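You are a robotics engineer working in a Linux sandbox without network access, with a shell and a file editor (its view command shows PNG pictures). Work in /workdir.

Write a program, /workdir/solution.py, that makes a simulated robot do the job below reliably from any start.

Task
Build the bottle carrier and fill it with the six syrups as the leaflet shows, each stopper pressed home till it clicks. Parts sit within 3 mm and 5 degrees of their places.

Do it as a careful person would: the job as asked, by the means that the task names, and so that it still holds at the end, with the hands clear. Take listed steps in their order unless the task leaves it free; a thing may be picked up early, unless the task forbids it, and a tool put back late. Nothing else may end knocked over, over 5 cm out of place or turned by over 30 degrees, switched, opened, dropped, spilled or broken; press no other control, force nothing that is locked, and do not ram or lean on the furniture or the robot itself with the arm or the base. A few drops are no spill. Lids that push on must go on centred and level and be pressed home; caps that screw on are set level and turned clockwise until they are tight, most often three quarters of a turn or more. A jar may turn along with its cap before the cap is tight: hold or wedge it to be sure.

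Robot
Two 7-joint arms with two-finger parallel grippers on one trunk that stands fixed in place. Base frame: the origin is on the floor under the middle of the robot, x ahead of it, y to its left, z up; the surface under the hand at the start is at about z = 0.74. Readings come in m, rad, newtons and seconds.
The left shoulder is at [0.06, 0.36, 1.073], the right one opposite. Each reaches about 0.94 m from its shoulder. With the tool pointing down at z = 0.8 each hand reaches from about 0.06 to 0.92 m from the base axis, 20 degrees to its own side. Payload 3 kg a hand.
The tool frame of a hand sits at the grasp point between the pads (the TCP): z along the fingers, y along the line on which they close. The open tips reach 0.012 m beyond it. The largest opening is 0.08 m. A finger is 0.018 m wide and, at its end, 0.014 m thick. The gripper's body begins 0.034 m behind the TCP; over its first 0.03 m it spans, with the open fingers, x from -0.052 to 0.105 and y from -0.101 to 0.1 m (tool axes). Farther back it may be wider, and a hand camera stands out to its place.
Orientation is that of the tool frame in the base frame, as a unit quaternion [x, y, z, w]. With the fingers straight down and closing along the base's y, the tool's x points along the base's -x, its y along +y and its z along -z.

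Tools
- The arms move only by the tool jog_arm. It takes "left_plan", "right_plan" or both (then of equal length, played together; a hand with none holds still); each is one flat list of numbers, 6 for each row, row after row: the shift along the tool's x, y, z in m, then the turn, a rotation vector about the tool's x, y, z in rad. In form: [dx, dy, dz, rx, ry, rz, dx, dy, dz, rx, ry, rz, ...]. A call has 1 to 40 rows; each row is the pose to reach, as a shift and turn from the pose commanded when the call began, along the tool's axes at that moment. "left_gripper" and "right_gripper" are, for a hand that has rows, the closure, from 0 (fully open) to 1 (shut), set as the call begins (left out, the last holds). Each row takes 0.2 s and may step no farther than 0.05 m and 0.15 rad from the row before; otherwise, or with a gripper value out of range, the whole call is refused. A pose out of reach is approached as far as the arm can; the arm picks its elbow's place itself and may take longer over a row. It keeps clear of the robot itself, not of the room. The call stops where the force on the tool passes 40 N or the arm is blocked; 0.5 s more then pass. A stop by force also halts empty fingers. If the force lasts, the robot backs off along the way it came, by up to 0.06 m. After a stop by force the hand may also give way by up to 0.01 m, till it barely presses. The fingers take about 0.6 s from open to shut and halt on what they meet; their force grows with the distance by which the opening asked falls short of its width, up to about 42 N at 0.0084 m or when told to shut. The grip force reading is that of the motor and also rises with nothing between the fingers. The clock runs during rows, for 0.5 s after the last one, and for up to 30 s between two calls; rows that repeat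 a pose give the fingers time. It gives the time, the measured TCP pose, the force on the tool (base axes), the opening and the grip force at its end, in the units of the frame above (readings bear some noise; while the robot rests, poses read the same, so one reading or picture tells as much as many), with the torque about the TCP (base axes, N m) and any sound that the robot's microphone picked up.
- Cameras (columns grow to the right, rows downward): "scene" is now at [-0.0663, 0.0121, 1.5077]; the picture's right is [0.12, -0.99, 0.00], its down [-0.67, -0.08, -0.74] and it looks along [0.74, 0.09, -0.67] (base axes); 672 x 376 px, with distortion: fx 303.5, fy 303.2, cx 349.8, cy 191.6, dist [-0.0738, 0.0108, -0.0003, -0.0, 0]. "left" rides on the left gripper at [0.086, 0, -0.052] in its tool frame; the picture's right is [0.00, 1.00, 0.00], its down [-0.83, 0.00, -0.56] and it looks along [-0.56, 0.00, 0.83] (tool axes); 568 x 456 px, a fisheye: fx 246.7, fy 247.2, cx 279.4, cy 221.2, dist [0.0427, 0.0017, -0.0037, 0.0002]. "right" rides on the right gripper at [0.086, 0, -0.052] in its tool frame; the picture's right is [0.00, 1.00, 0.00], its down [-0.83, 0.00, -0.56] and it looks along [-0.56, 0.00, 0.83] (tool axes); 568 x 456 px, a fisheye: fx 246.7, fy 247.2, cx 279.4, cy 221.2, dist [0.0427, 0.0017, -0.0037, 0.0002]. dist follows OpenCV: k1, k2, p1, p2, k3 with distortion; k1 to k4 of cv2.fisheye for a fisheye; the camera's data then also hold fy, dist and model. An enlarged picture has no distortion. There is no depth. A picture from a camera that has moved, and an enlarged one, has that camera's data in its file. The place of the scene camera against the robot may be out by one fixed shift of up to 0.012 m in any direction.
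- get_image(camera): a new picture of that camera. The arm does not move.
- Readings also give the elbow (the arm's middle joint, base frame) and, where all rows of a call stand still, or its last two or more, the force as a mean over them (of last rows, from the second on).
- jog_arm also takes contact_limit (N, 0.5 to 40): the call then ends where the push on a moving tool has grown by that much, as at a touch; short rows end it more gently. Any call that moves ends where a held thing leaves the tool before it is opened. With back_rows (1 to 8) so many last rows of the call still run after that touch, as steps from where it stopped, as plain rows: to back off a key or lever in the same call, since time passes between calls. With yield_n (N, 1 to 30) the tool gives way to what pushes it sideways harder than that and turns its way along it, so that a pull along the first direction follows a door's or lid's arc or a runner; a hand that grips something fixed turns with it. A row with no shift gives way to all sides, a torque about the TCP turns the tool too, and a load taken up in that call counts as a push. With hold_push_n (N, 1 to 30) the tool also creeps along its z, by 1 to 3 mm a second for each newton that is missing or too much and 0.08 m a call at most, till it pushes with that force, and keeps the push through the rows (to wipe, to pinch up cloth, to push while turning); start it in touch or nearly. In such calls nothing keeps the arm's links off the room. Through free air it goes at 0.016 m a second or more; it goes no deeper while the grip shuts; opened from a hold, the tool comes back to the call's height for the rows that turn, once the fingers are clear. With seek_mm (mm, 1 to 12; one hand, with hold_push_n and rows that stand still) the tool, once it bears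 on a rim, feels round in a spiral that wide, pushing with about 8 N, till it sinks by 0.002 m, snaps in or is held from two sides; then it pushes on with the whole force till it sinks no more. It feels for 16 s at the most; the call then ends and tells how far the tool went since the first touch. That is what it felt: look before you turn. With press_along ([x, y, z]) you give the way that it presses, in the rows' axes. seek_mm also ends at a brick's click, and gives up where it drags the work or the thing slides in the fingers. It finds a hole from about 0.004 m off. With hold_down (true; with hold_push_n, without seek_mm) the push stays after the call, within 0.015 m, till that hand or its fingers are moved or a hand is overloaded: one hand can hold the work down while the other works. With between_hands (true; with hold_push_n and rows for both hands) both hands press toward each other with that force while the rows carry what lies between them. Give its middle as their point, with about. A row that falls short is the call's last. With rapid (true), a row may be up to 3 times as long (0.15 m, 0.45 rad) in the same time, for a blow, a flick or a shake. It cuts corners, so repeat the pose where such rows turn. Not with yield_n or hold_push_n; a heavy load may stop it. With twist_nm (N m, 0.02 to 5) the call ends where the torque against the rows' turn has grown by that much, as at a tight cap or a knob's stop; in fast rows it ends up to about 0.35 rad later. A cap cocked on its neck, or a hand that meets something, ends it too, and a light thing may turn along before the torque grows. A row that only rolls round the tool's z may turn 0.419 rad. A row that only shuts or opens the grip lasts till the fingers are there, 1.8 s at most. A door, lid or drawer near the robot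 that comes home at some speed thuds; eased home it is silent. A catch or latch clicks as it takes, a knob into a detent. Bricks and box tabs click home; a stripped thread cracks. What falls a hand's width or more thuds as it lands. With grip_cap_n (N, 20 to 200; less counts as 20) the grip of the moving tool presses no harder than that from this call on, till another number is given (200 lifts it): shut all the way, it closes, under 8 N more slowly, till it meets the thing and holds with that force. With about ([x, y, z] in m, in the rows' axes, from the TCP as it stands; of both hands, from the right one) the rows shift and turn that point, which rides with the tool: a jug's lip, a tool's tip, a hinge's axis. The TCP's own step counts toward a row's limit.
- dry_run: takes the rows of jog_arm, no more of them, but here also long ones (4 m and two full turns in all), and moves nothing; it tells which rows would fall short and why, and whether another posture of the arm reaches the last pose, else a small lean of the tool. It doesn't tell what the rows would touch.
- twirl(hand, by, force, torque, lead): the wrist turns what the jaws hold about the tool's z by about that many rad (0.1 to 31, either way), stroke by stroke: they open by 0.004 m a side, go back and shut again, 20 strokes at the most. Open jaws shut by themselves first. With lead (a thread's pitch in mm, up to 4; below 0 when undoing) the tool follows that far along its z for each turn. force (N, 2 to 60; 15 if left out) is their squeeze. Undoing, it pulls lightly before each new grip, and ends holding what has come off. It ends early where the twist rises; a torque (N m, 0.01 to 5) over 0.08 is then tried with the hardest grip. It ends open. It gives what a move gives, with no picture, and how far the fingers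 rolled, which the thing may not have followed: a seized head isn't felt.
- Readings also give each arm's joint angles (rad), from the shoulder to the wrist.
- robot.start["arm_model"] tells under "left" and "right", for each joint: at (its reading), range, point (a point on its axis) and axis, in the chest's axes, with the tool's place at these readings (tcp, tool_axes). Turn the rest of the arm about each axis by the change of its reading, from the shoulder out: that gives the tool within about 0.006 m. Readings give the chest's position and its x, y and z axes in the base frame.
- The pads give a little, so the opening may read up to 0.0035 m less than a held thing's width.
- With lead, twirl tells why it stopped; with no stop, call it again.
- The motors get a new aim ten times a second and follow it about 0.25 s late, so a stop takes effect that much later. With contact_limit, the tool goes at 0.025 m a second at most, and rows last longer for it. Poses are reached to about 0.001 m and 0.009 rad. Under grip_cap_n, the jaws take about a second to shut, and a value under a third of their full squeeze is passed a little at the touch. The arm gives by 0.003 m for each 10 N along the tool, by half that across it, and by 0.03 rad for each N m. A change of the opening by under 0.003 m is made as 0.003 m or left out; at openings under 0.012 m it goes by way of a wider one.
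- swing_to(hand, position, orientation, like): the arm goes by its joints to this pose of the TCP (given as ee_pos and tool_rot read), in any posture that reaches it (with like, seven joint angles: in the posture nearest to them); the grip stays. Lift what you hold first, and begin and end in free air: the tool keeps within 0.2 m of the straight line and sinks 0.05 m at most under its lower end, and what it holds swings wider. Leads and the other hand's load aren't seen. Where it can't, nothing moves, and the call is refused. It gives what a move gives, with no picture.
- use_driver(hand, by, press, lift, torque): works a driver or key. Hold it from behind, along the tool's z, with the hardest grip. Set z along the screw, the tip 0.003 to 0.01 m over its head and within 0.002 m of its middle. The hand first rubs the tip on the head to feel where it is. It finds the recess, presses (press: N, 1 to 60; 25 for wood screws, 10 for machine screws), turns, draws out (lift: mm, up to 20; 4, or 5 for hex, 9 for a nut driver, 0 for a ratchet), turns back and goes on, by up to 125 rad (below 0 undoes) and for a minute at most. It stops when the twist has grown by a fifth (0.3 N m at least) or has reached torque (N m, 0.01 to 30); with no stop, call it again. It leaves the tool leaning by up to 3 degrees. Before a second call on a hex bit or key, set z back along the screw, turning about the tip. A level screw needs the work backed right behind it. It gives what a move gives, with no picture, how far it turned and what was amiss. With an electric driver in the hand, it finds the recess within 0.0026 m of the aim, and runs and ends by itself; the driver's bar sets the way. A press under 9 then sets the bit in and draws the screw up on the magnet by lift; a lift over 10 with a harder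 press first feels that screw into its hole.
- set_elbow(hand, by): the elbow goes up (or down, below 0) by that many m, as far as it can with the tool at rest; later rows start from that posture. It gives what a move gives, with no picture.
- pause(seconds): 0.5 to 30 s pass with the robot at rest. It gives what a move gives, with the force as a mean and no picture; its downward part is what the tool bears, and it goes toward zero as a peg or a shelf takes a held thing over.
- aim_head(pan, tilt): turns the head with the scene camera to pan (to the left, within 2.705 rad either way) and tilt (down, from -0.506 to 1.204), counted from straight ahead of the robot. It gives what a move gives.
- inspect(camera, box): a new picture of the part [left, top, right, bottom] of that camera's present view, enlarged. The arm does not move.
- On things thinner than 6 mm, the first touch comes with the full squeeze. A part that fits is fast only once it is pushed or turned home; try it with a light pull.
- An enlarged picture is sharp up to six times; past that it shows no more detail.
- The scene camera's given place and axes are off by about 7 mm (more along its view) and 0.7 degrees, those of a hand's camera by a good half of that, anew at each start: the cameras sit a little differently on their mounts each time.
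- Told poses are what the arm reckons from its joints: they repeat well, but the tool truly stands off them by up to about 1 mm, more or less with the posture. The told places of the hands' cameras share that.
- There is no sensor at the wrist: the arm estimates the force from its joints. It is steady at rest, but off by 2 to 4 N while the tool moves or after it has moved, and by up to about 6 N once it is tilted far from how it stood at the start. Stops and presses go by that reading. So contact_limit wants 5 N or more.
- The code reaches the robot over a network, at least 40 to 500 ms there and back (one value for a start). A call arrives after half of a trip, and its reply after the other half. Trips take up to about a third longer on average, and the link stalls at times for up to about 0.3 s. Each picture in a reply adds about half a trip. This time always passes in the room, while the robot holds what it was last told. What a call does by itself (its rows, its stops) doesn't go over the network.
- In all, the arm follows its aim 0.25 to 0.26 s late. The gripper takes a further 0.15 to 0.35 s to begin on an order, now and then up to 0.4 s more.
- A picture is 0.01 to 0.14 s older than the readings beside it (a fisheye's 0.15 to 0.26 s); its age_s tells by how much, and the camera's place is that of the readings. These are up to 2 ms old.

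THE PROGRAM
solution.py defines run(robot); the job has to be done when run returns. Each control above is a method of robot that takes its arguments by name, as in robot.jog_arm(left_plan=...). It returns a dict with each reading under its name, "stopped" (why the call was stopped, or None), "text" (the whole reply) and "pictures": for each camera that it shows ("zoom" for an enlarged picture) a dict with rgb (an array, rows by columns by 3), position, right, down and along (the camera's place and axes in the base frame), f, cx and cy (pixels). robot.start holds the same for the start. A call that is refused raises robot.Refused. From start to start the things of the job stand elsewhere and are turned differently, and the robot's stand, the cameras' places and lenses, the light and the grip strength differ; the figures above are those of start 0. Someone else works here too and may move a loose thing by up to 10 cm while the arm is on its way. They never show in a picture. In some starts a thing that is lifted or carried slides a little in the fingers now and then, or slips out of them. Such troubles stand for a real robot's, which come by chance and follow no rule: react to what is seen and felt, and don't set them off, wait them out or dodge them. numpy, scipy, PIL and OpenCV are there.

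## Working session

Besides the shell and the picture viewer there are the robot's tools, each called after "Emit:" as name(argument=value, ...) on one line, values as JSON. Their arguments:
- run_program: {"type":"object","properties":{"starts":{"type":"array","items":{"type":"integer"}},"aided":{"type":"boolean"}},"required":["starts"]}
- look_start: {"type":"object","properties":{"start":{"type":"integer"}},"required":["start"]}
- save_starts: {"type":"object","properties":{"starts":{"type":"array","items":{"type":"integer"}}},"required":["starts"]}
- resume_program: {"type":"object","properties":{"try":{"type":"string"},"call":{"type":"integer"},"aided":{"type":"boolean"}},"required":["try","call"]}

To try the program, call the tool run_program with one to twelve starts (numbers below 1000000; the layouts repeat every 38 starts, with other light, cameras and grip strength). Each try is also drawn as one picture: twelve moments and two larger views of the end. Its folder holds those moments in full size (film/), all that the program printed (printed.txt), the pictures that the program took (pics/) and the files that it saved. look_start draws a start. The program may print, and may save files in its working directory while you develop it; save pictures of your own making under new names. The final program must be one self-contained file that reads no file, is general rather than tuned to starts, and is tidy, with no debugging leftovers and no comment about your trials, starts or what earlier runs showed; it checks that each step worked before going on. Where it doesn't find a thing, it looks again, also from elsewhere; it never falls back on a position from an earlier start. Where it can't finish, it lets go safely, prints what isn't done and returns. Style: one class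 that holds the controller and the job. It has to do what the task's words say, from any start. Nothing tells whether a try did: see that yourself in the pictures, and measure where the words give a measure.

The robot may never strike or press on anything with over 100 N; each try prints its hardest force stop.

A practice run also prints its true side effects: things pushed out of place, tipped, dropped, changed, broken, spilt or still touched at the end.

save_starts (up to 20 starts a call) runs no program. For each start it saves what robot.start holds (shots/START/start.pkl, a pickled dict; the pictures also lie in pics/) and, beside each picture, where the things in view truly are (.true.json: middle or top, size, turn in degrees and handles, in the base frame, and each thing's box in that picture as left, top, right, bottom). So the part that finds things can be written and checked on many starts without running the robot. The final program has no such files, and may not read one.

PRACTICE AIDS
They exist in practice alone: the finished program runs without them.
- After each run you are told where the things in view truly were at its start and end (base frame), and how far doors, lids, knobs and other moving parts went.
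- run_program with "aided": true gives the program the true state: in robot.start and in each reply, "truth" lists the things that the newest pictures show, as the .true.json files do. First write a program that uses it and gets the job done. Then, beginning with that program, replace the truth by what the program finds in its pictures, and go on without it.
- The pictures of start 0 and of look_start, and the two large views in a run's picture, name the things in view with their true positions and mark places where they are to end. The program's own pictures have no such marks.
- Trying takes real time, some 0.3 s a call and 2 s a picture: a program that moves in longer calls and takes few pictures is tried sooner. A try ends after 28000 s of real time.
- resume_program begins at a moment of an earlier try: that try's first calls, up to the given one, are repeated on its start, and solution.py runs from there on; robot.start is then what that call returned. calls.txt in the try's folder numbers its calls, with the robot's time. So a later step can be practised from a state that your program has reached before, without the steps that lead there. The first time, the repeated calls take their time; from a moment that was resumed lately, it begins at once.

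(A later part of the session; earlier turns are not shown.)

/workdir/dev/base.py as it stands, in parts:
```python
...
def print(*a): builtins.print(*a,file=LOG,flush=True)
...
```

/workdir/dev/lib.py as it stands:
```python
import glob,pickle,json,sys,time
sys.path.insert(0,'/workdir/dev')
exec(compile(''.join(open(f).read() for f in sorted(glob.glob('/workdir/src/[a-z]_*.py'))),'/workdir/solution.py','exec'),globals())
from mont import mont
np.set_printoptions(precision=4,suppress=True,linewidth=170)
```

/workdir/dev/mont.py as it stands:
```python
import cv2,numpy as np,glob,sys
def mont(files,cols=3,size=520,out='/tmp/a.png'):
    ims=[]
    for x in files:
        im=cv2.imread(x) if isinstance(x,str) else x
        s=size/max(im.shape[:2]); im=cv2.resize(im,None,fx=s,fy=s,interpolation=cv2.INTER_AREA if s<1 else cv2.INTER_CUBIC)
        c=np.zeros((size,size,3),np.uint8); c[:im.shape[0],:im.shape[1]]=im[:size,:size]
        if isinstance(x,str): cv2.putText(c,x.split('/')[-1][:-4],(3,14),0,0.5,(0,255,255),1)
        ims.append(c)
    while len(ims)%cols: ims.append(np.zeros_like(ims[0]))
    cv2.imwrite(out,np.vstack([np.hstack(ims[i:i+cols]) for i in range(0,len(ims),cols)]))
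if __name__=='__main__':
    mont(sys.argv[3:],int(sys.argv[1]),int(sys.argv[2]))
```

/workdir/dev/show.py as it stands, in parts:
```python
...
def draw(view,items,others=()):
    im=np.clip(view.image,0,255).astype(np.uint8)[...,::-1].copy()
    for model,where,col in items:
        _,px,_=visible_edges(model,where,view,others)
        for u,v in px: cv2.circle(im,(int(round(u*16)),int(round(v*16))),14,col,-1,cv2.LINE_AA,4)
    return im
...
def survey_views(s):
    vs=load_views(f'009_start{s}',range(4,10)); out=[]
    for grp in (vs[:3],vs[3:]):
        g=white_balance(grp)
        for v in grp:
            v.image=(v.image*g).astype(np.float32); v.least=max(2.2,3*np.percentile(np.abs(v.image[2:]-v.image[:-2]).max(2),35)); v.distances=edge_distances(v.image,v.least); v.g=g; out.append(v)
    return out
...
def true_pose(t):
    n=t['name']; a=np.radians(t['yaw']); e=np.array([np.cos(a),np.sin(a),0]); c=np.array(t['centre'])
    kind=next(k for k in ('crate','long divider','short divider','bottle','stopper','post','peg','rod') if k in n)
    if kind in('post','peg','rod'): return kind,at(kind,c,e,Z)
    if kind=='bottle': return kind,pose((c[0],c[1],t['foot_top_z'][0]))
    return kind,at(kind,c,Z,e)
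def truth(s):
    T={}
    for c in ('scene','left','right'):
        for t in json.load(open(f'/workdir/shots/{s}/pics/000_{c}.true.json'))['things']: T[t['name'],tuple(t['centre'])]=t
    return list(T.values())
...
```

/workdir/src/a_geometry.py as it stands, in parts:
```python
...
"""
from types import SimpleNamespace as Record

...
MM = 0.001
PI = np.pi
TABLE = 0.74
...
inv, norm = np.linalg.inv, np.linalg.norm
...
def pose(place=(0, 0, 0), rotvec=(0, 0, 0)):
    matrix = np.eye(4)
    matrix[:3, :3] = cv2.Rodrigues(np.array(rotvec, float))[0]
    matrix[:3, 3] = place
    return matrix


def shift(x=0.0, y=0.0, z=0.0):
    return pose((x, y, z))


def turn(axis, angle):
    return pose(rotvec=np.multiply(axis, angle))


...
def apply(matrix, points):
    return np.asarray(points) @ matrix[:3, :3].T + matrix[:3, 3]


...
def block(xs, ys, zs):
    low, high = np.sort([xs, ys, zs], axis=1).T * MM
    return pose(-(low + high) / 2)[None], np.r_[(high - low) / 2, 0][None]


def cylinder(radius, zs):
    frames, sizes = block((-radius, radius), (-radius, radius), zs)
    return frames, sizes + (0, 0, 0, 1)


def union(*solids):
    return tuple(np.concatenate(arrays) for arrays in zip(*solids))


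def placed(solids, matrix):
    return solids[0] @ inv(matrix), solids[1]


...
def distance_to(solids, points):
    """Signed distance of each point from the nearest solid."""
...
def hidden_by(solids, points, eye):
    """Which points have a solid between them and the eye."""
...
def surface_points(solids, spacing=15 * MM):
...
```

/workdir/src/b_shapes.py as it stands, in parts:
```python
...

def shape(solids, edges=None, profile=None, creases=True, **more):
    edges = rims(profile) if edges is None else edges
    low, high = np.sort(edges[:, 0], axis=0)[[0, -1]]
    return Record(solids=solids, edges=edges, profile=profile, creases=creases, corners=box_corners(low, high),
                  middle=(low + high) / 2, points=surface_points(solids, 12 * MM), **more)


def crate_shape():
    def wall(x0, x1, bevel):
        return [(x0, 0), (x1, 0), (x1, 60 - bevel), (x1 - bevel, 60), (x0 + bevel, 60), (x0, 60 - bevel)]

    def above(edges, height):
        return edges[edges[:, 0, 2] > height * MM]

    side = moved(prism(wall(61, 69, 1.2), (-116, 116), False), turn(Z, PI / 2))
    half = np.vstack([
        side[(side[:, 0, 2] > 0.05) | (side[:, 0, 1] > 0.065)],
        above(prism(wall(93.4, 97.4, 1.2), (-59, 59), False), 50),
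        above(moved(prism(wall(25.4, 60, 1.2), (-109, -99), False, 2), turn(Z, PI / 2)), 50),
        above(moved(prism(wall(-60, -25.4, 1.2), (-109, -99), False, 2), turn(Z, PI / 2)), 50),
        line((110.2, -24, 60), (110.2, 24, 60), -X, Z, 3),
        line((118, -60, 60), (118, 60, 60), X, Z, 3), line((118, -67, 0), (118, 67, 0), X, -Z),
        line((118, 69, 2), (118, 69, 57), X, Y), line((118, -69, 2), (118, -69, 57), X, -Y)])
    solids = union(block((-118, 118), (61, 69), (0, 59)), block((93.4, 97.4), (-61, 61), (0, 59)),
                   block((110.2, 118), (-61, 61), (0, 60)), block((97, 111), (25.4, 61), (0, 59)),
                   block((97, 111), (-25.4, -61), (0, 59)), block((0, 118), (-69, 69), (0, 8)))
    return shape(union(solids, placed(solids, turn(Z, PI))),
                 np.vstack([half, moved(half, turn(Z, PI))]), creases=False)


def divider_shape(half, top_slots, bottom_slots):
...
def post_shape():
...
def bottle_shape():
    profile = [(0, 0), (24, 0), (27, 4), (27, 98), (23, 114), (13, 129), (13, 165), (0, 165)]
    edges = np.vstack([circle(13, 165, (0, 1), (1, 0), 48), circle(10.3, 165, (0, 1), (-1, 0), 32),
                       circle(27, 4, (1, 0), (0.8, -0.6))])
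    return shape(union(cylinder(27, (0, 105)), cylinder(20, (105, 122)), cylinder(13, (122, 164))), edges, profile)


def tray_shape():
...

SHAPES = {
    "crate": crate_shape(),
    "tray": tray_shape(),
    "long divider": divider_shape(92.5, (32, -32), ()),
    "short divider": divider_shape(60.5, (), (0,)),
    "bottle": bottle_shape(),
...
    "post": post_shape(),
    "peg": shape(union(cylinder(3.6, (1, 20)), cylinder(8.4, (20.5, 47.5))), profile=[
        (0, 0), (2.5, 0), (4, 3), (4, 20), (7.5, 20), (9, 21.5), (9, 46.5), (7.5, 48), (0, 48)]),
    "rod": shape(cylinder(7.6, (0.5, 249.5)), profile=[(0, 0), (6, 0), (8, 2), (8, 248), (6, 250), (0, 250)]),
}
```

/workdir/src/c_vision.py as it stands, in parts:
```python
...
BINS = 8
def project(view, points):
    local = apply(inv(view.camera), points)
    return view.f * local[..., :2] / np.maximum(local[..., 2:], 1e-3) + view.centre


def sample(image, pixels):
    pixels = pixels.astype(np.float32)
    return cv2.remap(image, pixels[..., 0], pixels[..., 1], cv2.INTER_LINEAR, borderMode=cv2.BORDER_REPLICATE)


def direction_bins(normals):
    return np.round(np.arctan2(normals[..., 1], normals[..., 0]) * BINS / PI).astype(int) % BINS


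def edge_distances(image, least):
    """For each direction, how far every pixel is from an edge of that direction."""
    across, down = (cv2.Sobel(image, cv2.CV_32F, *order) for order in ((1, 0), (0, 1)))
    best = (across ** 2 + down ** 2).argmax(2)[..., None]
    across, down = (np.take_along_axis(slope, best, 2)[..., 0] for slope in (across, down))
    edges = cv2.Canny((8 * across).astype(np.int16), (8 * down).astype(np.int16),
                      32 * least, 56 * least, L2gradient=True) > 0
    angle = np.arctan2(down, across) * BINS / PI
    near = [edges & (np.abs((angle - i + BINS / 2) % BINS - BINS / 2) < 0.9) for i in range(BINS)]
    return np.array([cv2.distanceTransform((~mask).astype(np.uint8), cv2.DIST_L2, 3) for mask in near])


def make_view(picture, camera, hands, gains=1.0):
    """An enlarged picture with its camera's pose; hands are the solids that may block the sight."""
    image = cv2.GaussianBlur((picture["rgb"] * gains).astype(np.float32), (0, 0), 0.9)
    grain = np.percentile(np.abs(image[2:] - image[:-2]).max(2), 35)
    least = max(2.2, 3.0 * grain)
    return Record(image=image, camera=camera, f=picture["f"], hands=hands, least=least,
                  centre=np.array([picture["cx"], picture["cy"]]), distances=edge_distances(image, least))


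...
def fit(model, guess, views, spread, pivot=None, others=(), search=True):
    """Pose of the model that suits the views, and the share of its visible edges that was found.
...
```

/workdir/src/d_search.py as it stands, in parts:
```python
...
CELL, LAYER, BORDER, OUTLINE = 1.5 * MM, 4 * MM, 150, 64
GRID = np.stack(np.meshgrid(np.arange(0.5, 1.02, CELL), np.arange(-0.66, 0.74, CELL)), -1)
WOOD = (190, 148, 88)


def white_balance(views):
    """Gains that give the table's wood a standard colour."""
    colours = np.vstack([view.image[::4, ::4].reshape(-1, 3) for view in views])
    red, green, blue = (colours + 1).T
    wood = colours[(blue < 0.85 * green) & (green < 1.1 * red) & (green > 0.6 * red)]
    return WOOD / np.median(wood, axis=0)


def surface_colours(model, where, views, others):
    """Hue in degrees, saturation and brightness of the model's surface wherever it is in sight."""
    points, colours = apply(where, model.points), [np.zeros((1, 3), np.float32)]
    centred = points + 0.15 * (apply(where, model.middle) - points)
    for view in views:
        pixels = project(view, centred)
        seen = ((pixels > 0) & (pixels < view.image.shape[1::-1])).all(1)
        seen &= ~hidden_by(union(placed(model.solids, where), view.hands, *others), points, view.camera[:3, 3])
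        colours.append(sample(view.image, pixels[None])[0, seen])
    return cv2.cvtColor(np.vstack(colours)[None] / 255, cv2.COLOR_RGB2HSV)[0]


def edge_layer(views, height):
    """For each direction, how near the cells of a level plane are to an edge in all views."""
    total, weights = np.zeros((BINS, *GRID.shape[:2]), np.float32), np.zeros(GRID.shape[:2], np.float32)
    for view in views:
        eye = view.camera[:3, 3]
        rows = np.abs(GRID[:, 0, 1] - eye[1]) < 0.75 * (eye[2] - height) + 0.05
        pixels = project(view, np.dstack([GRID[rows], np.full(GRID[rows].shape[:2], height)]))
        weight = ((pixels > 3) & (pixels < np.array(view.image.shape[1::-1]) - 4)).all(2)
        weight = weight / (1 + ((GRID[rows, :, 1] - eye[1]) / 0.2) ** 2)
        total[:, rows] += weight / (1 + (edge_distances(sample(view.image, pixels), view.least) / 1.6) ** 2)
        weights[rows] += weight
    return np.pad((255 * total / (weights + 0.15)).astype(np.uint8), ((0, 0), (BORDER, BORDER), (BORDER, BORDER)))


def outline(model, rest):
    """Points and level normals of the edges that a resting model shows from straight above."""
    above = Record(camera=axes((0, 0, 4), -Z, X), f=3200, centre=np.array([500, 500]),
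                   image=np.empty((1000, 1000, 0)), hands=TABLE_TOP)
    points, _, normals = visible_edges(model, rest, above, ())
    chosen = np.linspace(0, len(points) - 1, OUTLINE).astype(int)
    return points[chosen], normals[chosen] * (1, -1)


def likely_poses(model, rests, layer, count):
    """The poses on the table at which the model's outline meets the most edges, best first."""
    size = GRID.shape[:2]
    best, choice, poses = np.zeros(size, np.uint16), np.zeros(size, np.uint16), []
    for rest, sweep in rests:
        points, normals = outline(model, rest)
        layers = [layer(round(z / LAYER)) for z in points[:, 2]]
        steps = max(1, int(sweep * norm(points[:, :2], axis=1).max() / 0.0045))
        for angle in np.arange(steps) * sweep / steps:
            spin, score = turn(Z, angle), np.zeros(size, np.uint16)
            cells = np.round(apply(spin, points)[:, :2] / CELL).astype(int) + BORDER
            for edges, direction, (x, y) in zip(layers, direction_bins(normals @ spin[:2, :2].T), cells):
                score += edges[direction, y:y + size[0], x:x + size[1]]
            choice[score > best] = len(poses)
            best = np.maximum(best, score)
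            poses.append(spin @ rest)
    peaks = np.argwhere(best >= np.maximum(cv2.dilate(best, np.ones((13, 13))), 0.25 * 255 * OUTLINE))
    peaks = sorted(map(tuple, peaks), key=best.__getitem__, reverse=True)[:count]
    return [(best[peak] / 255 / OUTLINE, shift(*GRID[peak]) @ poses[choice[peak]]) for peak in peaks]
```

```bash
cd /workdir && python3 - <<'E'
s=open('src/b_shapes.py').read()
a=s.index('SHAPES = {')
s=s[:a]+'''SHAPES = {
    "crate": crate_shape(),
    "tray": tray_shape(),
    "long divider": divider_shape(92.5, (32, -32), ()),
    "short divider": divider_shape(60.5, (), (0,)),
    "post": post_shape(),
    "rod": shape(cylinder(7.6, (0.5, 249.5)), profile=[(0, 0), (6, 0), (8, 2), (8, 248), (6, 250), (0, 250)]),
    "bottle": bottle_shape(),
    "stopper": shape(union(cylinder(8.6, (1, 15)), cylinder(13.4, (15.5, 28.5))), profile=[
        (0, 0), (7.5, 0), (9, 2), (9, 15), (12.7, 15), (14, 16.3), (14, 27.7), (12.7, 29), (0, 29)]),
    "peg": shape(union(cylinder(3.6, (1, 20)), cylinder(8.4, (20.5, 47.5))), profile=[
        (0, 0), (2.5, 0), (4, 3), (4, 20), (7.5, 20), (9, 21.5), (9, 46.5), (7.5, 48), (0, 48)]),
}


'''
open('src/b_shapes.py','w').write(s)
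s=open('src/d_search.py').read()
s=s.replace('''WOOD = (190, 148, 88)
''','''WOOD = (190, 148, 88)
# Ranges of hue (degrees), saturation and brightness after the white balance.
COLOURS = {
    "teal": ((95, 210), (0.08, 1), (0, 9)), "grey": ((-60, 300), (0, 0.36), (0, 9)),
    "light wood": ((28, 52), (0.28, 0.75), (0.15, 9)), "dark wood": ((8, 32), (0.3, 0.85), (0, 0.62)),
    "raspberry": ((-30, 25), (0.45, 1), (0, 9)), "quince": ((28, 52), (0.55, 1), (0, 9)),
    "mint": ((55, 130), (0.3, 1), (0, 9)),
}
SYRUPS = ("mint", "quince", "raspberry")


def standing(height, sweep):
    return [(shift(z=TABLE + height * MM), sweep)]


def lying(kind, heights, sweep, tilt=(0, 0, 0)):
    return [(pose((0, 0, TABLE + height * MM), tilt) @ turn(Y, PI / 2) @ pose(-SHAPES[kind].middle), sweep)
            for height in heights]


def sort(count, colours, rests, lean):
    return Record(count=count, colours=colours, rests=rests, lean=lean)


# How many there are of each kind, their colours, the ways in which they rest with the angle
# through which each has to be tried, and how far they may lean from those.
KINDS = {
    "crate": sort(1, ["teal"], standing(0, PI), 0.003),
    "tray": sort(2, ["grey"], standing(-2, PI), 0.002),
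    "long divider": sort(1, ["light wood"], standing(4, PI), 0.03),
    "short divider": sort(2, ["light wood"], standing(4, PI), 0.03),
    "post": sort(2, ["light wood"], lying("post", (7, 22), PI) + lying("post", (18,), 2 * PI, X * 0.28)
                 + lying("post", (18,), 2 * PI, Y * 0.08), 0.12),
    "rod": sort(1, ["dark wood"], lying("rod", (10, 24), PI), 0.03),
    "bottle": sort(6, SYRUPS, standing(4, 0), 0.005),
    "stopper": sort(6, ["dark wood"], standing(4, 0), 0.03),
    "peg": sort(2, ["dark wood"], lying("peg", (11, 21), 2 * PI), 0.04),
}
''')
a=s.index('def surface_colours'); b=s.index('def edge_layer')
s=s[:a]+'''def colour_of(kind, where, views, others):
    """The colour of its kind that the part shows most, and on what share of its surface."""
    model, pixels = SHAPES[kind], [np.zeros((1, 3), np.float32)]
    points = apply(where, model.points[np.abs(model.points[:, 2] - 0.08) < 0.045] if kind == "bottle" else model.points)
    inset = points + 0.15 * (points.mean(0) - points)
    for view in views:
        spots = project(view, inset)
        seen = ((spots > 0) & (spots < view.image.shape[1::-1])).all(1)
        seen &= ~hidden_by(union(placed(model.solids, where), view.hands, *others), points, view.camera[:3, 3])
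        pixels.append(sample(view.image, spots[None])[0, seen])
    tones = cv2.cvtColor(np.vstack(pixels)[None] / 255, cv2.COLOR_RGB2HSV)[0]
    tones[:, 0] = (tones[:, 0] + 60) % 360 - 60
    shares = {name: ((tones >= np.min(COLOURS[name], 1)) & (tones <= np.max(COLOURS[name], 1))).all(1).mean()
              for name in KINDS[kind].colours}
    return max(shares.items(), key=lambda item: item[1])


'''+s[b:]
s+='''def solids_of(parts):
    return [placed(SHAPES[part.kind].solids, part.pose) for part in parts]


def middle_of(part):
    return apply(part.pose, SHAPES[part.kind].middle)


def overlap(part, other):
    if (part.kind == "tray") != (other.kind == "tray"):
        return False
    inset = apply(part.pose, SHAPES[part.kind].points)
    inset += 0.1 * (middle_of(part) - inset)
    return np.mean(distance_to(solids_of([other])[0], inset) < 0.5 * MM) > 0.12


def measure(kind, guess, views, others, play):
    """The part that suits the views best near the guess, with a score of at most 1."""
    model, lean = SHAPES[kind], KINDS[kind].lean
    views = [view for view in views if abs(view.camera[1, 3] - apply(guess, model.middle)[1]) < 0.33]
    spin = play / norm(model.corners[0] - model.middle) * (KINDS[kind].rests[0][1] > 0)
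    where, share = fit(model, guess, views, (play, play, 0.001 + lean / 20, lean, lean, spin + 1e-4), others=others)
    colour, coloured = colour_of(kind, where, views, others)
    return Record(kind=kind, pose=where, colour=colour, score=share * min(1.0, coloured / 0.6), share=share, coloured=coloured)


def find_parts(views, known):
    """All parts that the views show besides the known ones."""
    layer, parts = cache(lambda level: edge_layer(views, level * LAYER)), list(known)
    for kind, about in KINDS.items():
        missing = about.count - sum(part.kind == kind for part in parts)
        others, found = solids_of(part for part in parts if part.kind != "tray" or kind != "tray"), []
        for match, guess in likely_poses(SHAPES[kind], about.rests, layer, 2 * missing + 6) if missing else ():
            guesses = [guess, guess @ shift(z=0.24) @ turn(X, PI)] if kind == "post" else [guess]
            found += [measure(kind, guess, views, others, 3 * MM) for guess in guesses]
            found[-1].match = found[-len(guesses)].match = match
        for part in sorted(found, key=lambda part: -part.score):
            if missing and part.score > 0.3 and not any(overlap(part, other) for other in parts):
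                parts.append(part)
                missing -= 1
        DEBUG[kind] = found
    return parts[len(known):]


DEBUG = {}
'''
open('src/d_search.py','w').write(s)
s=open('src/a_geometry.py').read()
s=s.replace("from types import","from functools import cache\nfrom types import")
open('src/a_geometry.py','w').write(s)
E
cat > dev/det.py <<'E'
from show import *
ims=[]
for s in map(int,sys.argv[1:]):
    vs=survey_views(s); t0=time.time(); parts=find_parts(vs,[]); print('start',s,round(time.time()-t0,1),'s',len(parts))
    TT=[(t,*true_pose(t)) for t in truth(s)]
    for kind in KINDS:
        mine=[p for p in parts if p.kind==kind]
        rej=[p for p in DEBUG[kind] if not any(p is q or overlap(p,q) for q in parts)]
        err=[min([norm(middle_of(p)-t['centre']) for p in mine]+[9])*1000 for t,k,W in TT if k==kind]
        flip=[round(float(min(mine,key=lambda p:norm(middle_of(p)-t['centre'])).pose[:3,2]@W[:3,2])) for t,k,W in TT if k==kind and k in('post','peg') and mine]
        print('  ',kind[:8].ljust(8),' '.join(f"{p.score:.2f}({p.match:.2f})"+(p.colour[0] if kind=='bottle' else '') for p in mine),'| rej',f"{max([p.score for p in rej]+[0]):.2f}",'| err',f"{max(err+[0]):.1f}",flip or '')
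    for v in (vs[1],vs[4]): ims.append(draw(v,[(SHAPES[p.kind],p.pose,(255,0,255)) for p in parts]))
mont(ims,4,480)
E
python3 dev/det.py 15 6 8
```

```text
start 15 13.3 s 23
   crate    0.95(0.81) | rej 0.08 | err 0.9 
   tray     0.81(0.69) 0.71(0.66) | rej 0.20 | err 0.0 
   long div 0.81(0.62) | rej 0.77 | err 821.1 
   short di 0.81(0.66) 0.39(0.71) | rej 0.38 | err 156.6 
   post     0.90(0.78) 0.82(0.64) | rej 0.49 | err 1.3 [1, 1]
   rod      0.76(0.62) | rej 0.12 | err 1.4 
   bottle   0.83(0.76)m 0.82(0.68)r 0.82(0.66)m 0.77(0.68)q 0.69(0.72)r 0.68(0.71)q | rej 0.28 | err 3.3 
   stopper  0.85(0.74) 0.83(0.70) 0.83(0.71) 0.83(0.76) 0.79(0.75) 0.72(0.78) | rej 0.18 | err 1.4 
   peg      0.81(0.59) 0.77(0.59) | rej 0.49 | err 1.4 [1, 1]
start 6 13.9 s 23
   crate    0.76(0.79) | rej 0.00 | err 1.3 
   tray     0.66(0.67) 0.60(0.63) | rej 0.23 | err 0.0 
   long div 0.67(0.66) | rej 0.54 | err 1.7 
   short di 0.82(0.64) 0.73(0.66) | rej 0.56 | err 153.8 
   post     0.86(0.70) 0.81(0.65) | rej 0.55 | err 2.0 [1, 1]
   rod      0.67(0.69) | rej 0.00 | err 1.9 
   bottle   0.86(0.78)m 0.83(0.76)q 0.80(0.79)m 0.76(0.82)r 0.76(0.76)r 0.71(0.80)q | rej 0.32 | err 2.5 
   stopper  0.79(0.77) 0.76(0.74) 0.73(0.70) 0.70(0.74) 0.68(0.77) 0.64(0.75) | rej 0.41 | err 0.9 
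   peg      0.74(0.60) 0.66(0.58) | rej 0.49 | err 3.0 [1, 1]
start 8 13.2 s 22
   crate    0.96(0.76) | rej 0.00 | err 0.3 
   tray     0.85(0.69) 0.79(0.66) | rej 0.17 | err 0.0 
   long div 0.73(0.66) | rej 0.37 | err 1.8 
   short di 0.85(0.65) 0.39(0.65) | rej 0.38 | err 155.3 
   post     0.98(0.63) 0.90(0.75) | rej 0.62 | err 1.3 [1, 1]
   rod      0.81(0.64) | rej 0.00 | err 1.6 
   bottle   0.87(0.77)m 0.86(0.77)r 0.79(0.78)m 0.76(0.74)q 0.74(0.77)r 0.74(0.76)q | rej 0.28 | err 3.0 
   stopper  0.86(0.73) 0.83(0.72) 0.82(0.74) 0.78(0.80) 0.77(0.77) 0.77(0.74) | rej 0.60 | err 0.8 
   peg      0.40(0.50) | rej 0.26 | err 94.1 [0, 0]
```

```bash
cd /workdir && cat > dev/t.py <<'E'
from show import *
ims=[]
for s in (15,6,8):
    vs=survey_views(s); parts=find_parts(vs,[])
    for k in ('long divider','short divider','peg'):
        print(s,k,[(tuple((middle_of(p)*1000).round().astype(int).tolist()),round(p.match,2),round(float(p.share),2),round(float(p.coloured),2)) for p in DEBUG[k]][:7],[t['centre'] for t in truth(s) if k in t['name']])
    ims.append(draw(vs[1],[(SHAPES[p.kind],p.pose,(255,0,255)) for p in parts if 'div' in p.kind or 'peg' in p.kind]))
mont(ims,3,568)
E
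python3 dev/t.py
```

```text
15 long divider [((869, 64, 780), np.float64(0.66), 0.39, 0.99), ((765, -205, 780), np.float64(0.66), 0.77, 0.95), ((869, 39, 780), np.float64(0.64), 0.38, 0.94), ((941, -55, 779), np.float64(0.63), 0.36, 0.98), ((866, 19, 779), np.float64(0.63), 0.28, 0.87), ((905, -377, 778), np.float64(0.62), 0.34, 1.0), ((746, 616, 780), np.float64(0.62), 0.81, 1.0)] [[0.764, -0.205, 0.78]]
15 short divider [((869, 89, 780), np.float64(0.71), 0.38, 1.0), ((869, 93, 780), np.float64(0.71), 0.39, 1.0), ((868, 74, 781), np.float64(0.7), 0.36, 1.0), ((869, 119, 781), np.float64(0.68), 0.34, 1.0), ((866, 34, 779), np.float64(0.68), 0.36, 0.97), ((865, 43, 780), np.float64(0.67), 0.31, 0.99), ((940, -33, 780), np.float64(0.67), 0.35, 0.97)] [[0.657, -0.161, 0.78], [0.813, -0.167, 0.78]]
15 peg [((601, -288, 761), np.float64(0.59), 0.77, 0.99), ((598, -373, 760), np.float64(0.59), 0.81, 0.98), ((989, -484, 760), np.float64(0.57), 0.4, 0.0), ((866, 154, 761), np.float64(0.56), 0.29, 0.0), ((989, -471, 759), np.float64(0.56), 0.42, 0.0), ((956, 144, 749), np.float64(0.55), 0.32, 0.02), ((587, -299, 751), np.float64(0.54), 0.6, 0.49)] [[0.601, -0.287, 0.761], [0.598, -0.372, 0.761]]
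6 long divider [((822, -167, 781), np.float64(0.66), 0.67, 0.95), ((622, -179, 780), np.float64(0.61), 0.51, 0.84), ((623, -177, 780), np.float64(0.61), 0.52, 0.83), ((623, -162, 780), np.float64(0.61), 0.51, 0.86), ((623, -129, 780), np.float64(0.6), 0.47, 0.91), ((959, 28, 779), np.float64(0.6), 0.25, 0.98), ((622, -201, 780), np.float64(0.59), 0.54, 0.77)] [[0.823, -0.168, 0.78]]
6 short divider [((853, -169, 781), np.float64(0.66), 0.63, 0.95), ((872, -131, 781), np.float64(0.66), 0.73, 0.99), ((624, -148, 780), np.float64(0.65), 0.54, 0.85), ((624, -133, 780), np.float64(0.65), 0.51, 0.88), ((791, -165, 781), np.float64(0.64), 0.66, 0.94), ((625, -118, 780), np.float64(0.64), 0.49, 0.9), ((948, -305, 781), np.float64(0.64), 0.35, 0.72)] [[0.718, -0.122, 0.78], [0.873, -0.131, 0.78]]
6 peg [((656, -245, 761), np.float64(0.6), 0.74, 0.99), ((652, -329, 760), np.float64(0.58), 0.66, 0.98), ((642, -258, 751), np.float64(0.54), 0.59, 0.45), ((672, -258, 751), np.float64(0.54), 0.54, 0.2), ((703, -259, 759), np.float64(0.52), 0.65, 0.31), ((875, 508, 748), np.float64(0.51), 0.54, 0.31), ((637, -344, 748), np.float64(0.51), 0.54, 0.54)] [[0.658, -0.247, 0.761], [0.653, -0.331, 0.761]]
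8 long divider [((760, -149, 781), np.float64(0.66), 0.73, 0.93), ((885, 408, 780), np.float64(0.62), 0.23, 0.0), ((908, -333, 780), np.float64(0.6), 0.36, 0.94), ((976, -302, 785), np.float64(0.6), 0.4, 0.94), ((976, -293, 783), np.float64(0.6), 0.38, 0.93), ((885, 364, 779), np.float64(0.6), 0.24, 0.02), ((621, 100, 780), np.float64(0.58), 0.37, 1.0)] [[0.76, -0.151, 0.78]]
8 short divider [((976, -284, 784), np.float64(0.66), 0.37, 0.99), ((977, 489, 783), np.float64(0.66), 0.37, 1.0), ((977, -301, 784), np.float64(0.65), 0.39, 0.93), ((885, 441, 780), np.float64(0.65), 0.19, 0.0), ((885, 422, 779), np.float64(0.65), 0.19, 0.0), ((805, -108, 781), np.float64(0.65), 0.85, 1.0), ((885, 410, 780), np.float64(0.65), 0.22, 0.0)] [[0.65, -0.117, 0.78], [0.806, -0.109, 0.78]]
8 peg [((996, -435, 744), np.float64(0.56), 0.46, 0.0), ((994, -420, 748), np.float64(0.55), 0.4, 0.0), ((951, 206, 748), np.float64(0.54), 0.36, 0.0), ((952, -211, 749), np.float64(0.54), 0.39, 0.06), ((994, 611, 750), np.float64(0.53), 0.37, 0.0), ((620, -258, 750), np.float64(0.53), 0.58, 0.27), ((952, 621, 750), np.float64(0.53), 0.54, 0.0)] [[0.605, -0.248, 0.761], [0.61, -0.333, 0.761]]
```

```bash
cd /workdir && python3 - <<'E'
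s=open('src/c_vision.py').read()
a=s.index('def edge_distances'); b=s.index('def make_view')
s=s[:a]+'''def gradients(image):
    """Slopes across and down in the most telling colour, and a mask for each edge direction."""
    across, down = (cv2.Sobel(image, cv2.CV_32F, *order) for order in ((1, 0), (0, 1)))
    best = (across ** 2 + down ** 2).argmax(2)[..., None]
    across, down = (np.take_along_axis(slope, best, 2)[..., 0] for slope in (across, down))
    angle = np.arctan2(down, across) * BINS / PI % BINS
    return across, down, [np.abs(np.abs(angle - i) - BINS / 2) > BINS / 2 - 0.9 for i in range(BINS)]


def edge_distances(image, least):
    """For each direction, how far every pixel is from an edge of that direction."""
    across, down, masks = gradients(image)
    edges = cv2.Canny((8 * across).astype(np.int16), (8 * down).astype(np.int16),
                      32 * least, 56 * least, L2gradient=True) > 0
    return np.array([cv2.distanceTransform((~(edges & mask)).astype(np.uint8), cv2.DIST_L2, 3) for mask in masks])


'''+s[b:]
open('src/c_vision.py','w').write(s)
s=open('src/d_search.py').read()
s=s.replace('''        total[:, rows] += weight / (1 + (edge_distances(sample(view.image, pixels), view.least) / 1.6) ** 2)
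''','''        image = sample(view.image, pixels)
        across, down, masks = gradients(image)
        contrast = (across ** 2 + down ** 2) / (cv2.blur(image[..., 1], (9, 9)) + 40) ** 2
        strength = contrast / (contrast + TAU ** 2)
        total[:, rows] += weight.astype(np.float32) * [cv2.dilate(strength * mask, np.ones((3, 3))) for mask in masks]
''').replace("weights + 0.15","weights + 0.3").replace("DEBUG = {}","DEBUG = {}\nTAU = 0.5")
open('src/d_search.py','w').write(s)
E
cat > dev/t.py <<'E'
from show import *
import lib
for tau in (0.25,0.45,0.8):
  lib.TAU=tau; R={}
  for s in (15,6,8,0):
    vs=survey_views(s); layer=cache(lambda l: edge_layer(vs,l*LAYER))
    for k in ('long divider','short divider','peg','post','rod','bottle'):
        c=likely_poses(SHAPES[k],KINDS[k].rests,layer,40)
        for t in truth(s):
            if k in t['name']:
                i=[j for j,(m,W) in enumerate(c) if norm(apply(W,SHAPES[k].middle)-t['centre'])<0.007]
                R.setdefault(k,[]).append(f"{i[0]}:{c[i[0]][0]:.2f}" if i else 'X')
  print(tau)
  for k,v in R.items(): print('  ',k,*v)
E
time python3 dev/t.py
```

```text
0.25
   long divider 0:0.75 0:0.76 0:0.75 0:0.78
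   short divider 2:0.73 1:0.74 1:0.72 4:0.70 5:0.72 1:0.74 3:0.72 0:0.76
   peg 1:0.64 0:0.65 0:0.62 2:0.62 5:0.56 24:0.52 0:0.64 3:0.60
   post 0:0.80 1:0.73 0:0.77 1:0.69 0:0.83 X 0:0.86 1:0.81
   rod 0:0.78 0:0.78 0:0.77 0:0.79
   bottle 5:0.71 2:0.80 3:0.77 0:0.82 1:0.81 4:0.72 3:0.80 5:0.79 2:0.80 0:0.83 4:0.79 1:0.81 5:0.75 3:0.78 1:0.79 0:0.79 2:0.78 4:0.76 4:0.73 3:0.79 2:0.81 1:0.81 0:0.82 5:0.72
0.45
   long divider 0:0.72 0:0.71 0:0.72 0:0.75
   short divider 3:0.68 1:0.70 3:0.65 2:0.65 4:0.65 2:0.69 5:0.67 0:0.73
   peg 1:0.54 0:0.56 1:0.53 2:0.52 9:0.48 X 0:0.57 3:0.54
   post 0:0.75 1:0.66 0:0.70 1:0.58 0:0.78 X 0:0.84 1:0.77
   rod 0:0.70 0:0.71 0:0.68 0:0.71
   bottle 5:0.60 2:0.74 3:0.70 0:0.76 1:0.74 4:0.62 3:0.73 5:0.69 1:0.74 0:0.77 4:0.72 2:0.73 5:0.61 3:0.69 2:0.70 0:0.72 1:0.70 4:0.63 4:0.67 3:0.75 2:0.76 1:0.77 0:0.78 5:0.66
0.8
   long divider 0:0.64 0:0.62 0:0.63 0:0.68
   short divider 3:0.59 2:0.60 3:0.53 2:0.56 5:0.53 2:0.59 9:0.57 1:0.65
   peg 6:0.39 4:0.40 18:0.37 21:0.37 26:0.35 X 5:0.44 9:0.42
   post 0:0.65 1:0.54 0:0.60 2:0.43 0:0.67 X 0:0.78 1:0.68
   rod 0:0.54 0:0.56 0:0.51 0:0.55
   bottle 4:0.45 1:0.60 3:0.55 0:0.65 2:0.60 5:0.44 3:0.57 5:0.52 1:0.61 0:0.65 4:0.56 2:0.58 5:0.40 3:0.53 2:0.53 0:0.59 1:0.54 4:0.41 4:0.56 3:0.67 2:0.68 1:0.68 0:0.68 5:0.55
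real	0m44.575s
user	0m45.537s
sys	0m0.572s
```

```bash
cd /workdir && python3 - <<'E'
s=open('src/b_shapes.py').read()
s=s.replace('''    low, high = np.sort(edges[:, 0], axis=0)[[0, -1]]
''','''    low, high = np.sort(edges[:, 0], axis=0)[[0, -1]]
    frame, size = max(zip(*solids), key=lambda solid: solid[1][:3].prod())
    core = np.random.default_rng(0).uniform(-1, 1, (40, 3)) * np.where(size[:3] > 0.03, 0.93, 0.55) * size[:3]
''').replace("points=surface_points(solids, 12 * MM), **more)","points=surface_points(solids, 12 * MM), core=apply(inv(frame), core))").replace(", creases=True, **more):",", creases=True):")
s=s.replace('''block((97, 111), (-25.4, -61), (0, 59)), block((0, 118), (-69, 69), (0, 8)))
    return shape(union(solids, placed(solids, turn(Z, PI))),''','''block((97, 111), (-25.4, -61), (0, 59)))
    return shape(union(solids, placed(solids, turn(Z, PI)), block((-118, 118), (-69, 69), (0, 8))),''')
open('src/b_shapes.py','w').write(s)
s=open('src/d_search.py').read()
a=s.index('def colour_of'); b=s.index('def edge_layer')
s=s[:a]+'''def colour_masks(image):
    tones = cv2.cvtColor(image / 255, cv2.COLOR_RGB2HSV)
    tones[..., 0] -= 360 * (tones[..., 0] > 300)
    return {name: cv2.inRange(tones, *np.transpose(ranges).astype(float)) > 0 for name, ranges in COLOURS.items()}


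def colour_of(kind, where, views, others):
    """The colour of its kind that the part shows most, and on what share of what is in sight."""
    points, pixels = apply(where, SHAPES[kind].core), [np.zeros((1, 3), np.float32)]
    for view in views:
        spots = project(view, points)
        seen = ((spots > 0) & (spots < view.image.shape[1::-1])).all(1)
        seen &= ~hidden_by(union(view.hands, *others), points, view.camera[:3, 3])
        pixels.append(sample(view.image, spots[None])[0, seen])
    masks = colour_masks(np.vstack(pixels)[None])
    return max(((name, masks[name].mean()) for name in KINDS[kind].colours), key=lambda item: item[1])


'''+s[b:]
a=s.index('def edge_layer'); b=s.index('def outline')
s=s[:a]+'''def evidence(views, height):
    """How strongly the views show edges of each direction, then each colour, in a level plane."""
    total = np.zeros((BINS + len(COLOURS), *GRID.shape[:2]), np.float32)
    weights = np.full(GRID.shape[:2], 0.3, np.float32)
    for view in views:
        aside = GRID[:, :1, 1] - view.camera[1, 3]
        rows = slice(*np.flatnonzero(np.abs(aside) < 0.75 * (view.camera[2, 3] - height) + 0.05)[[0, -1]])
        pixels = project(view, np.dstack([GRID[rows], np.full(GRID[rows].shape[:2], height)]))
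        inside = ((pixels > 3) & (pixels < np.array(view.image.shape[1::-1]) - 4)).all(2)
        weight = (inside / (1 + (aside[rows] / 0.2) ** 2)).astype(np.float32)
        image = sample(view.image, pixels)
        across, down, masks = gradients(image)
        contrast = (across ** 2 + down ** 2) / (cv2.blur(image[..., 1], (9, 9)) + 40) ** 2
        edges = [cv2.dilate(contrast / (contrast + 0.08) * mask, np.ones((3, 3))) for mask in masks]
        total[:, rows] += weight * np.array([*edges, *colour_masks(image).values()])
        weights[rows] += weight
    return np.pad((255 * total / weights).astype(np.uint8), ((0, 0), (BORDER, BORDER), (BORDER, BORDER)))


'''+s[b:]
a=s.index('def likely_poses'); b=s.index('def solids_of')
s=s[:a]+'''def likely_poses(kind, layer, count):
    """The poses on the table at which the views suit a part of that kind most, best first."""
    model, size, poses = SHAPES[kind], GRID.shape[:2], []
    best, choice = np.zeros(size, np.uint16), np.zeros(size, np.uint16)
    colours = [BINS + list(COLOURS).index(name) for name in KINDS[kind].colours]
    for rest, sweep in KINDS[kind].rests:
        points, normals = outline(model, rest)
        core = apply(rest, model.core[:OUTLINE // 3])
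        paint = layer(round(core[:, 2].mean() / LAYER))[colours].max(0)
        layers = [layer(round(z / LAYER)) for z in points[:, 2]]
        steps = max(1, int(sweep * norm(points[:, :2], axis=1).max() / 0.0045))
        for spin in (turn(Z, sweep * i / steps) for i in range(steps)):
            maps = [edges[i] for edges, i in zip(layers, direction_bins(normals @ spin[:2, :2].T))] + [paint] * len(core)
            score = np.zeros(size, np.uint16)
            for found, (x, y, _) in zip(maps, np.round(apply(spin, [*points, *core]) / CELL).astype(int) + BORDER):
                score += found[y:y + size[0], x:x + size[1]]
            choice[score > best] = len(poses)
            best = np.maximum(best, score)
            poses.append(spin @ rest)
    peaks = np.argwhere(best >= np.maximum(cv2.dilate(best, np.ones((11, 11))), 0.3 * 255 * OUTLINE))
    peaks = sorted(map(tuple, peaks), key=best.__getitem__, reverse=True)[:count]
    return [(best[peak] / 255 / 85, shift(*GRID[peak]) @ poses[choice[peak]]) for peak in peaks]


'''+s[b:]
s=s.replace("edge_layer(views","evidence(views").replace("likely_poses(SHAPES[kind], about.rests, layer,","likely_poses(kind, layer,").replace("\nTAU = 0.5","")
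open('src/d_search.py','w').write(s)
E
cat > dev/det.py <<'E'
from show import *
ims=[]; R={}
for s in map(int,sys.argv[1:]):
    vs=survey_views(s); t0=time.time(); parts=find_parts(vs,[]); print('start',s,round(time.time()-t0,1),'s',len(parts),end='; ')
    TT=[(t,*true_pose(t)) for t in truth(s)]
    for kind in KINDS:
        mine=[p for p in parts if p.kind==kind]
        rej=[p for p in DEBUG[kind] if not any(p is q or overlap(p,q) for q in parts)]
        err=[min([norm(middle_of(p)-t['centre']) for p in mine]+[9])*1000 for t,k,W in TT if k==kind]
        flip=[round(float(min(mine,key=lambda p:norm(middle_of(p)-t['centre'])).pose[:3,2]@W[:3,2])) for t,k,W in TT if k==kind and k in('post','peg') and mine]
        R.setdefault(kind,[]).append(f"{min([p.score for p in mine]+[1]):.2f}/{max([p.score for p in rej]+[0]):.2f}/{max(err+[0]):.1f}"+('' if all(f==1 for f in flip) else '!FLIP'))
    assert sorted(p.colour for p in parts if p.kind=='bottle')==sorted(SYRUPS*2)
    for v in (vs[1],vs[4]): ims.append(draw(v,[(SHAPES[p.kind],p.pose,(255,0,255)) for p in parts]))
print()
for k,v in R.items(): print(k[:8].ljust(8),*v)
mont(ims,4,480)
E
python3 dev/det.py 0 2 3 6 8 10 15 19
```

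```text
start 0 14.1 s 23; start 2 13.7 s 23; start 3 12.9 s 23; start 6 13.3 s 23; start 8 12.3 s 23; start 10 14.0 s 23; start 15 14.1 s 23; start 19 14.6 s 23; 
crate    0.91/0.00/1.4 0.95/0.00/1.4 0.92/0.00/0.6 0.76/0.15/1.3 0.96/0.00/0.3 0.89/0.00/1.7 0.95/0.00/0.9 0.90/0.00/1.2
tray     0.66/0.06/0.0 0.69/0.03/0.0 0.64/0.13/0.0 0.67/0.13/0.0 0.76/0.05/0.0 0.80/0.05/0.0 0.70/0.02/0.0 0.69/0.08/0.0
long div 0.77/0.28/1.7 0.68/0.31/2.2 0.70/0.29/1.6 0.67/0.39/1.7 0.73/0.34/1.8 0.81/0.41/0.9 0.77/0.44/0.8 0.73/0.31/1.4
short di 0.82/0.31/1.1 0.76/0.29/2.8 0.79/0.38/2.1 0.73/0.37/2.6 0.82/0.31/1.5 0.79/0.31/1.4 0.86/0.33/1.3 0.82/0.39/1.7
post     0.76/0.60/1.2 0.98/0.67/0.8 0.85/0.57/2.1 0.81/0.52/2.0 0.90/0.46/1.3 0.83/0.38/1.4 0.82/0.67/1.3 0.90/0.72/1.5
rod      0.74/0.00/0.8 0.74/0.55/0.8 0.78/0.73/329.3 0.85/0.67/357.5 0.81/0.69/1.6 0.77/0.55/1.4 0.74/0.58/1.3 0.81/0.00/2.0
bottle   0.66/0.32/2.6 0.72/0.27/3.9 0.78/0.32/3.1 0.71/0.36/2.5 0.74/0.44/3.0 0.75/0.29/2.7 0.68/0.28/3.3 0.71/0.30/3.3
stopper  0.73/0.54/1.3 0.75/0.61/2.3 0.76/0.47/1.5 0.64/0.59/0.9 0.77/0.62/0.8 0.64/0.00/0.7 0.74/0.40/1.4 0.64/0.59/1.8
peg      0.52/0.00/1.2 0.74/0.00/1.0 0.64/0.45/3.3 0.66/0.45/3.0 0.68/0.00/2.1 0.69/0.00/1.9 0.79/0.42/1.4 0.67/0.59/1.6
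```

```bash
cd /workdir && cat > dev/t.py <<'E'
from show import *
for s in (2,3,6,8,19):
    vs=survey_views(s); parts=find_parts(vs,[])
    for k in ('rod','stopper','peg','post'):
        L=sorted(DEBUG[k],key=lambda p:-p.score); K=[]
        for p in L:
            if not any(overlap(p,q) for q in K): K.append(p)
        n=KINDS[k].count
        print(s,k,*[f"{(middle_of(p)*1000).round().astype(int)} m{p.match:.2f} s{p.share:.2f} c{p.coloured:.2f};" for p in K[max(0,n-2):n+2]])
E
python3 dev/t.py
```

```text
2 rod [ 765 -135  765] m0.77 s0.74 c0.90; [754 -96 764] m0.53 s0.58 c0.57; [768 -52 766] m0.53 s0.40 c0.61;
2 stopper [809 359 759] m0.80 s0.78 c0.99; [857 317 759] m0.85 s0.75 c0.99; [ 611 -201  755] m0.68 s0.64 c0.99; [1006  107  762] m0.63 s0.61 c0.77;
2 peg [ 607 -190  762] m0.68 s0.75 c0.99; [ 612 -275  762] m0.72 s0.74 c0.99; [ 664 -145  761] m0.59 s0.45 c0.83; [ 869 -136  759] m0.62 s0.49 c0.50;
2 post [ 768 -197  763] m0.85 s0.99 c0.93; [ 779 -327  759] m0.78 s0.98 c0.99; [573  83 768] m0.58 s0.67 c0.99; [959 154 749] m0.57 s0.39 c0.99;
3 rod [764 178 742] m0.55 s0.78 c0.77; [ 748 -149  765] m0.76 s0.73 c0.94; [ 806 -146  748] m0.52 s0.50 c0.59;
3 stopper [619 345 759] m0.81 s0.78 c0.99; [871 316 759] m0.85 s0.76 c0.99; [748 -63 756] m0.49 s0.64 c0.70; [ 591 -210  754] m0.63 s0.59 c0.99;
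3 peg [ 590 -284  759] m0.65 s0.65 c0.99; [ 589 -199  760] m0.67 s0.64 c0.99; [ 852 -151  762] m0.60 s0.45 c0.99; [1006  148  763] m0.63 s0.49 c0.55;
3 post [ 786 -323  761] m0.75 s0.98 c0.94; [ 749 -211  762] m0.84 s0.85 c0.95; [708 -67 754] m0.58 s0.69 c0.49; [939 119 755] m0.59 s0.39 c0.99;
6 rod [733 137 738] m0.56 s0.85 c0.96; [ 820 -208  765] m0.79 s0.67 c0.99; [809 177 762] m0.48 s0.45 c0.50;
6 stopper [800 242 757] m0.85 s0.67 c0.97; [901 239 757] m0.85 s0.64 c0.98; [1011   32  759] m0.50 s0.59 c0.70; [ 654 -339  757] m0.68 s0.59 c0.99;
6 peg [ 656 -245  761] m0.67 s0.74 c0.99; [ 652 -329  760] m0.66 s0.66 c0.99; [ 923 -218  760] m0.59 s0.45 c0.99; [697 235 761] m0.61 s0.51 c0.00;
6 post [ 864 -400  756] m0.71 s0.86 c0.99; [ 816 -270  762] m0.78 s0.81 c0.96; [959  21 764] m0.55 s0.52 c0.99; [ 805 -127  755] m0.57 s0.64 c0.47;
8 rod [ 762 -191  765] m0.78 s0.81 c0.99; [754 171 739] m0.53 s0.69 c0.69; [ 779 -151  763] m0.49 s0.45 c0.29;
8 stopper [771 281 759] m0.84 s0.77 c0.99; [671 281 758] m0.78 s0.77 c0.99; [999 -29 759] m0.64 s0.62 c0.67; [ 616 -343  756] m0.65 s0.61 c0.85;
8 peg [ 609 -332  760] m0.59 s0.69 c0.99; [ 605 -247  761] m0.62 s0.68 c0.99; [ 867 -180  757] m0.58 s0.55 c0.58; [ 662 -200  760] m0.58 s0.44 c0.67;
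8 post [ 729 -434  745] m0.65 s0.97 c0.95; [ 765 -253  763] m0.83 s0.90 c0.94; [ 738 -114  758] m0.57 s0.62 c0.45; [951 -39 769] m0.54 s0.43 c0.92;
19 rod [ 768 -159  764] m0.79 s0.81 c0.89; [ 754 -346  761] m0.55 s0.67 c0.53;
19 stopper [714 366 757] m0.82 s0.70 c0.99; [865 334 759] m0.85 s0.64 c0.99; [ 611 -220  753] m0.64 s0.61 c0.99; [979  31 757] m0.62 s0.59 c0.64;
19 peg [ 609 -293  761] m0.65 s0.72 c0.99; [ 609 -208  761] m0.68 s0.67 c0.99; [ 621 -221  748] m0.59 s0.59 c0.72; [ 871 -163  758] m0.61 s0.50 c0.64;
19 post [ 766 -361  757] m0.77 s0.93 c0.93; [ 769 -221  762] m0.85 s0.90 c0.93; [573 162 769] m0.55 s0.72 c0.99; [912 156 757] m0.57 s0.55 c0.98;
```

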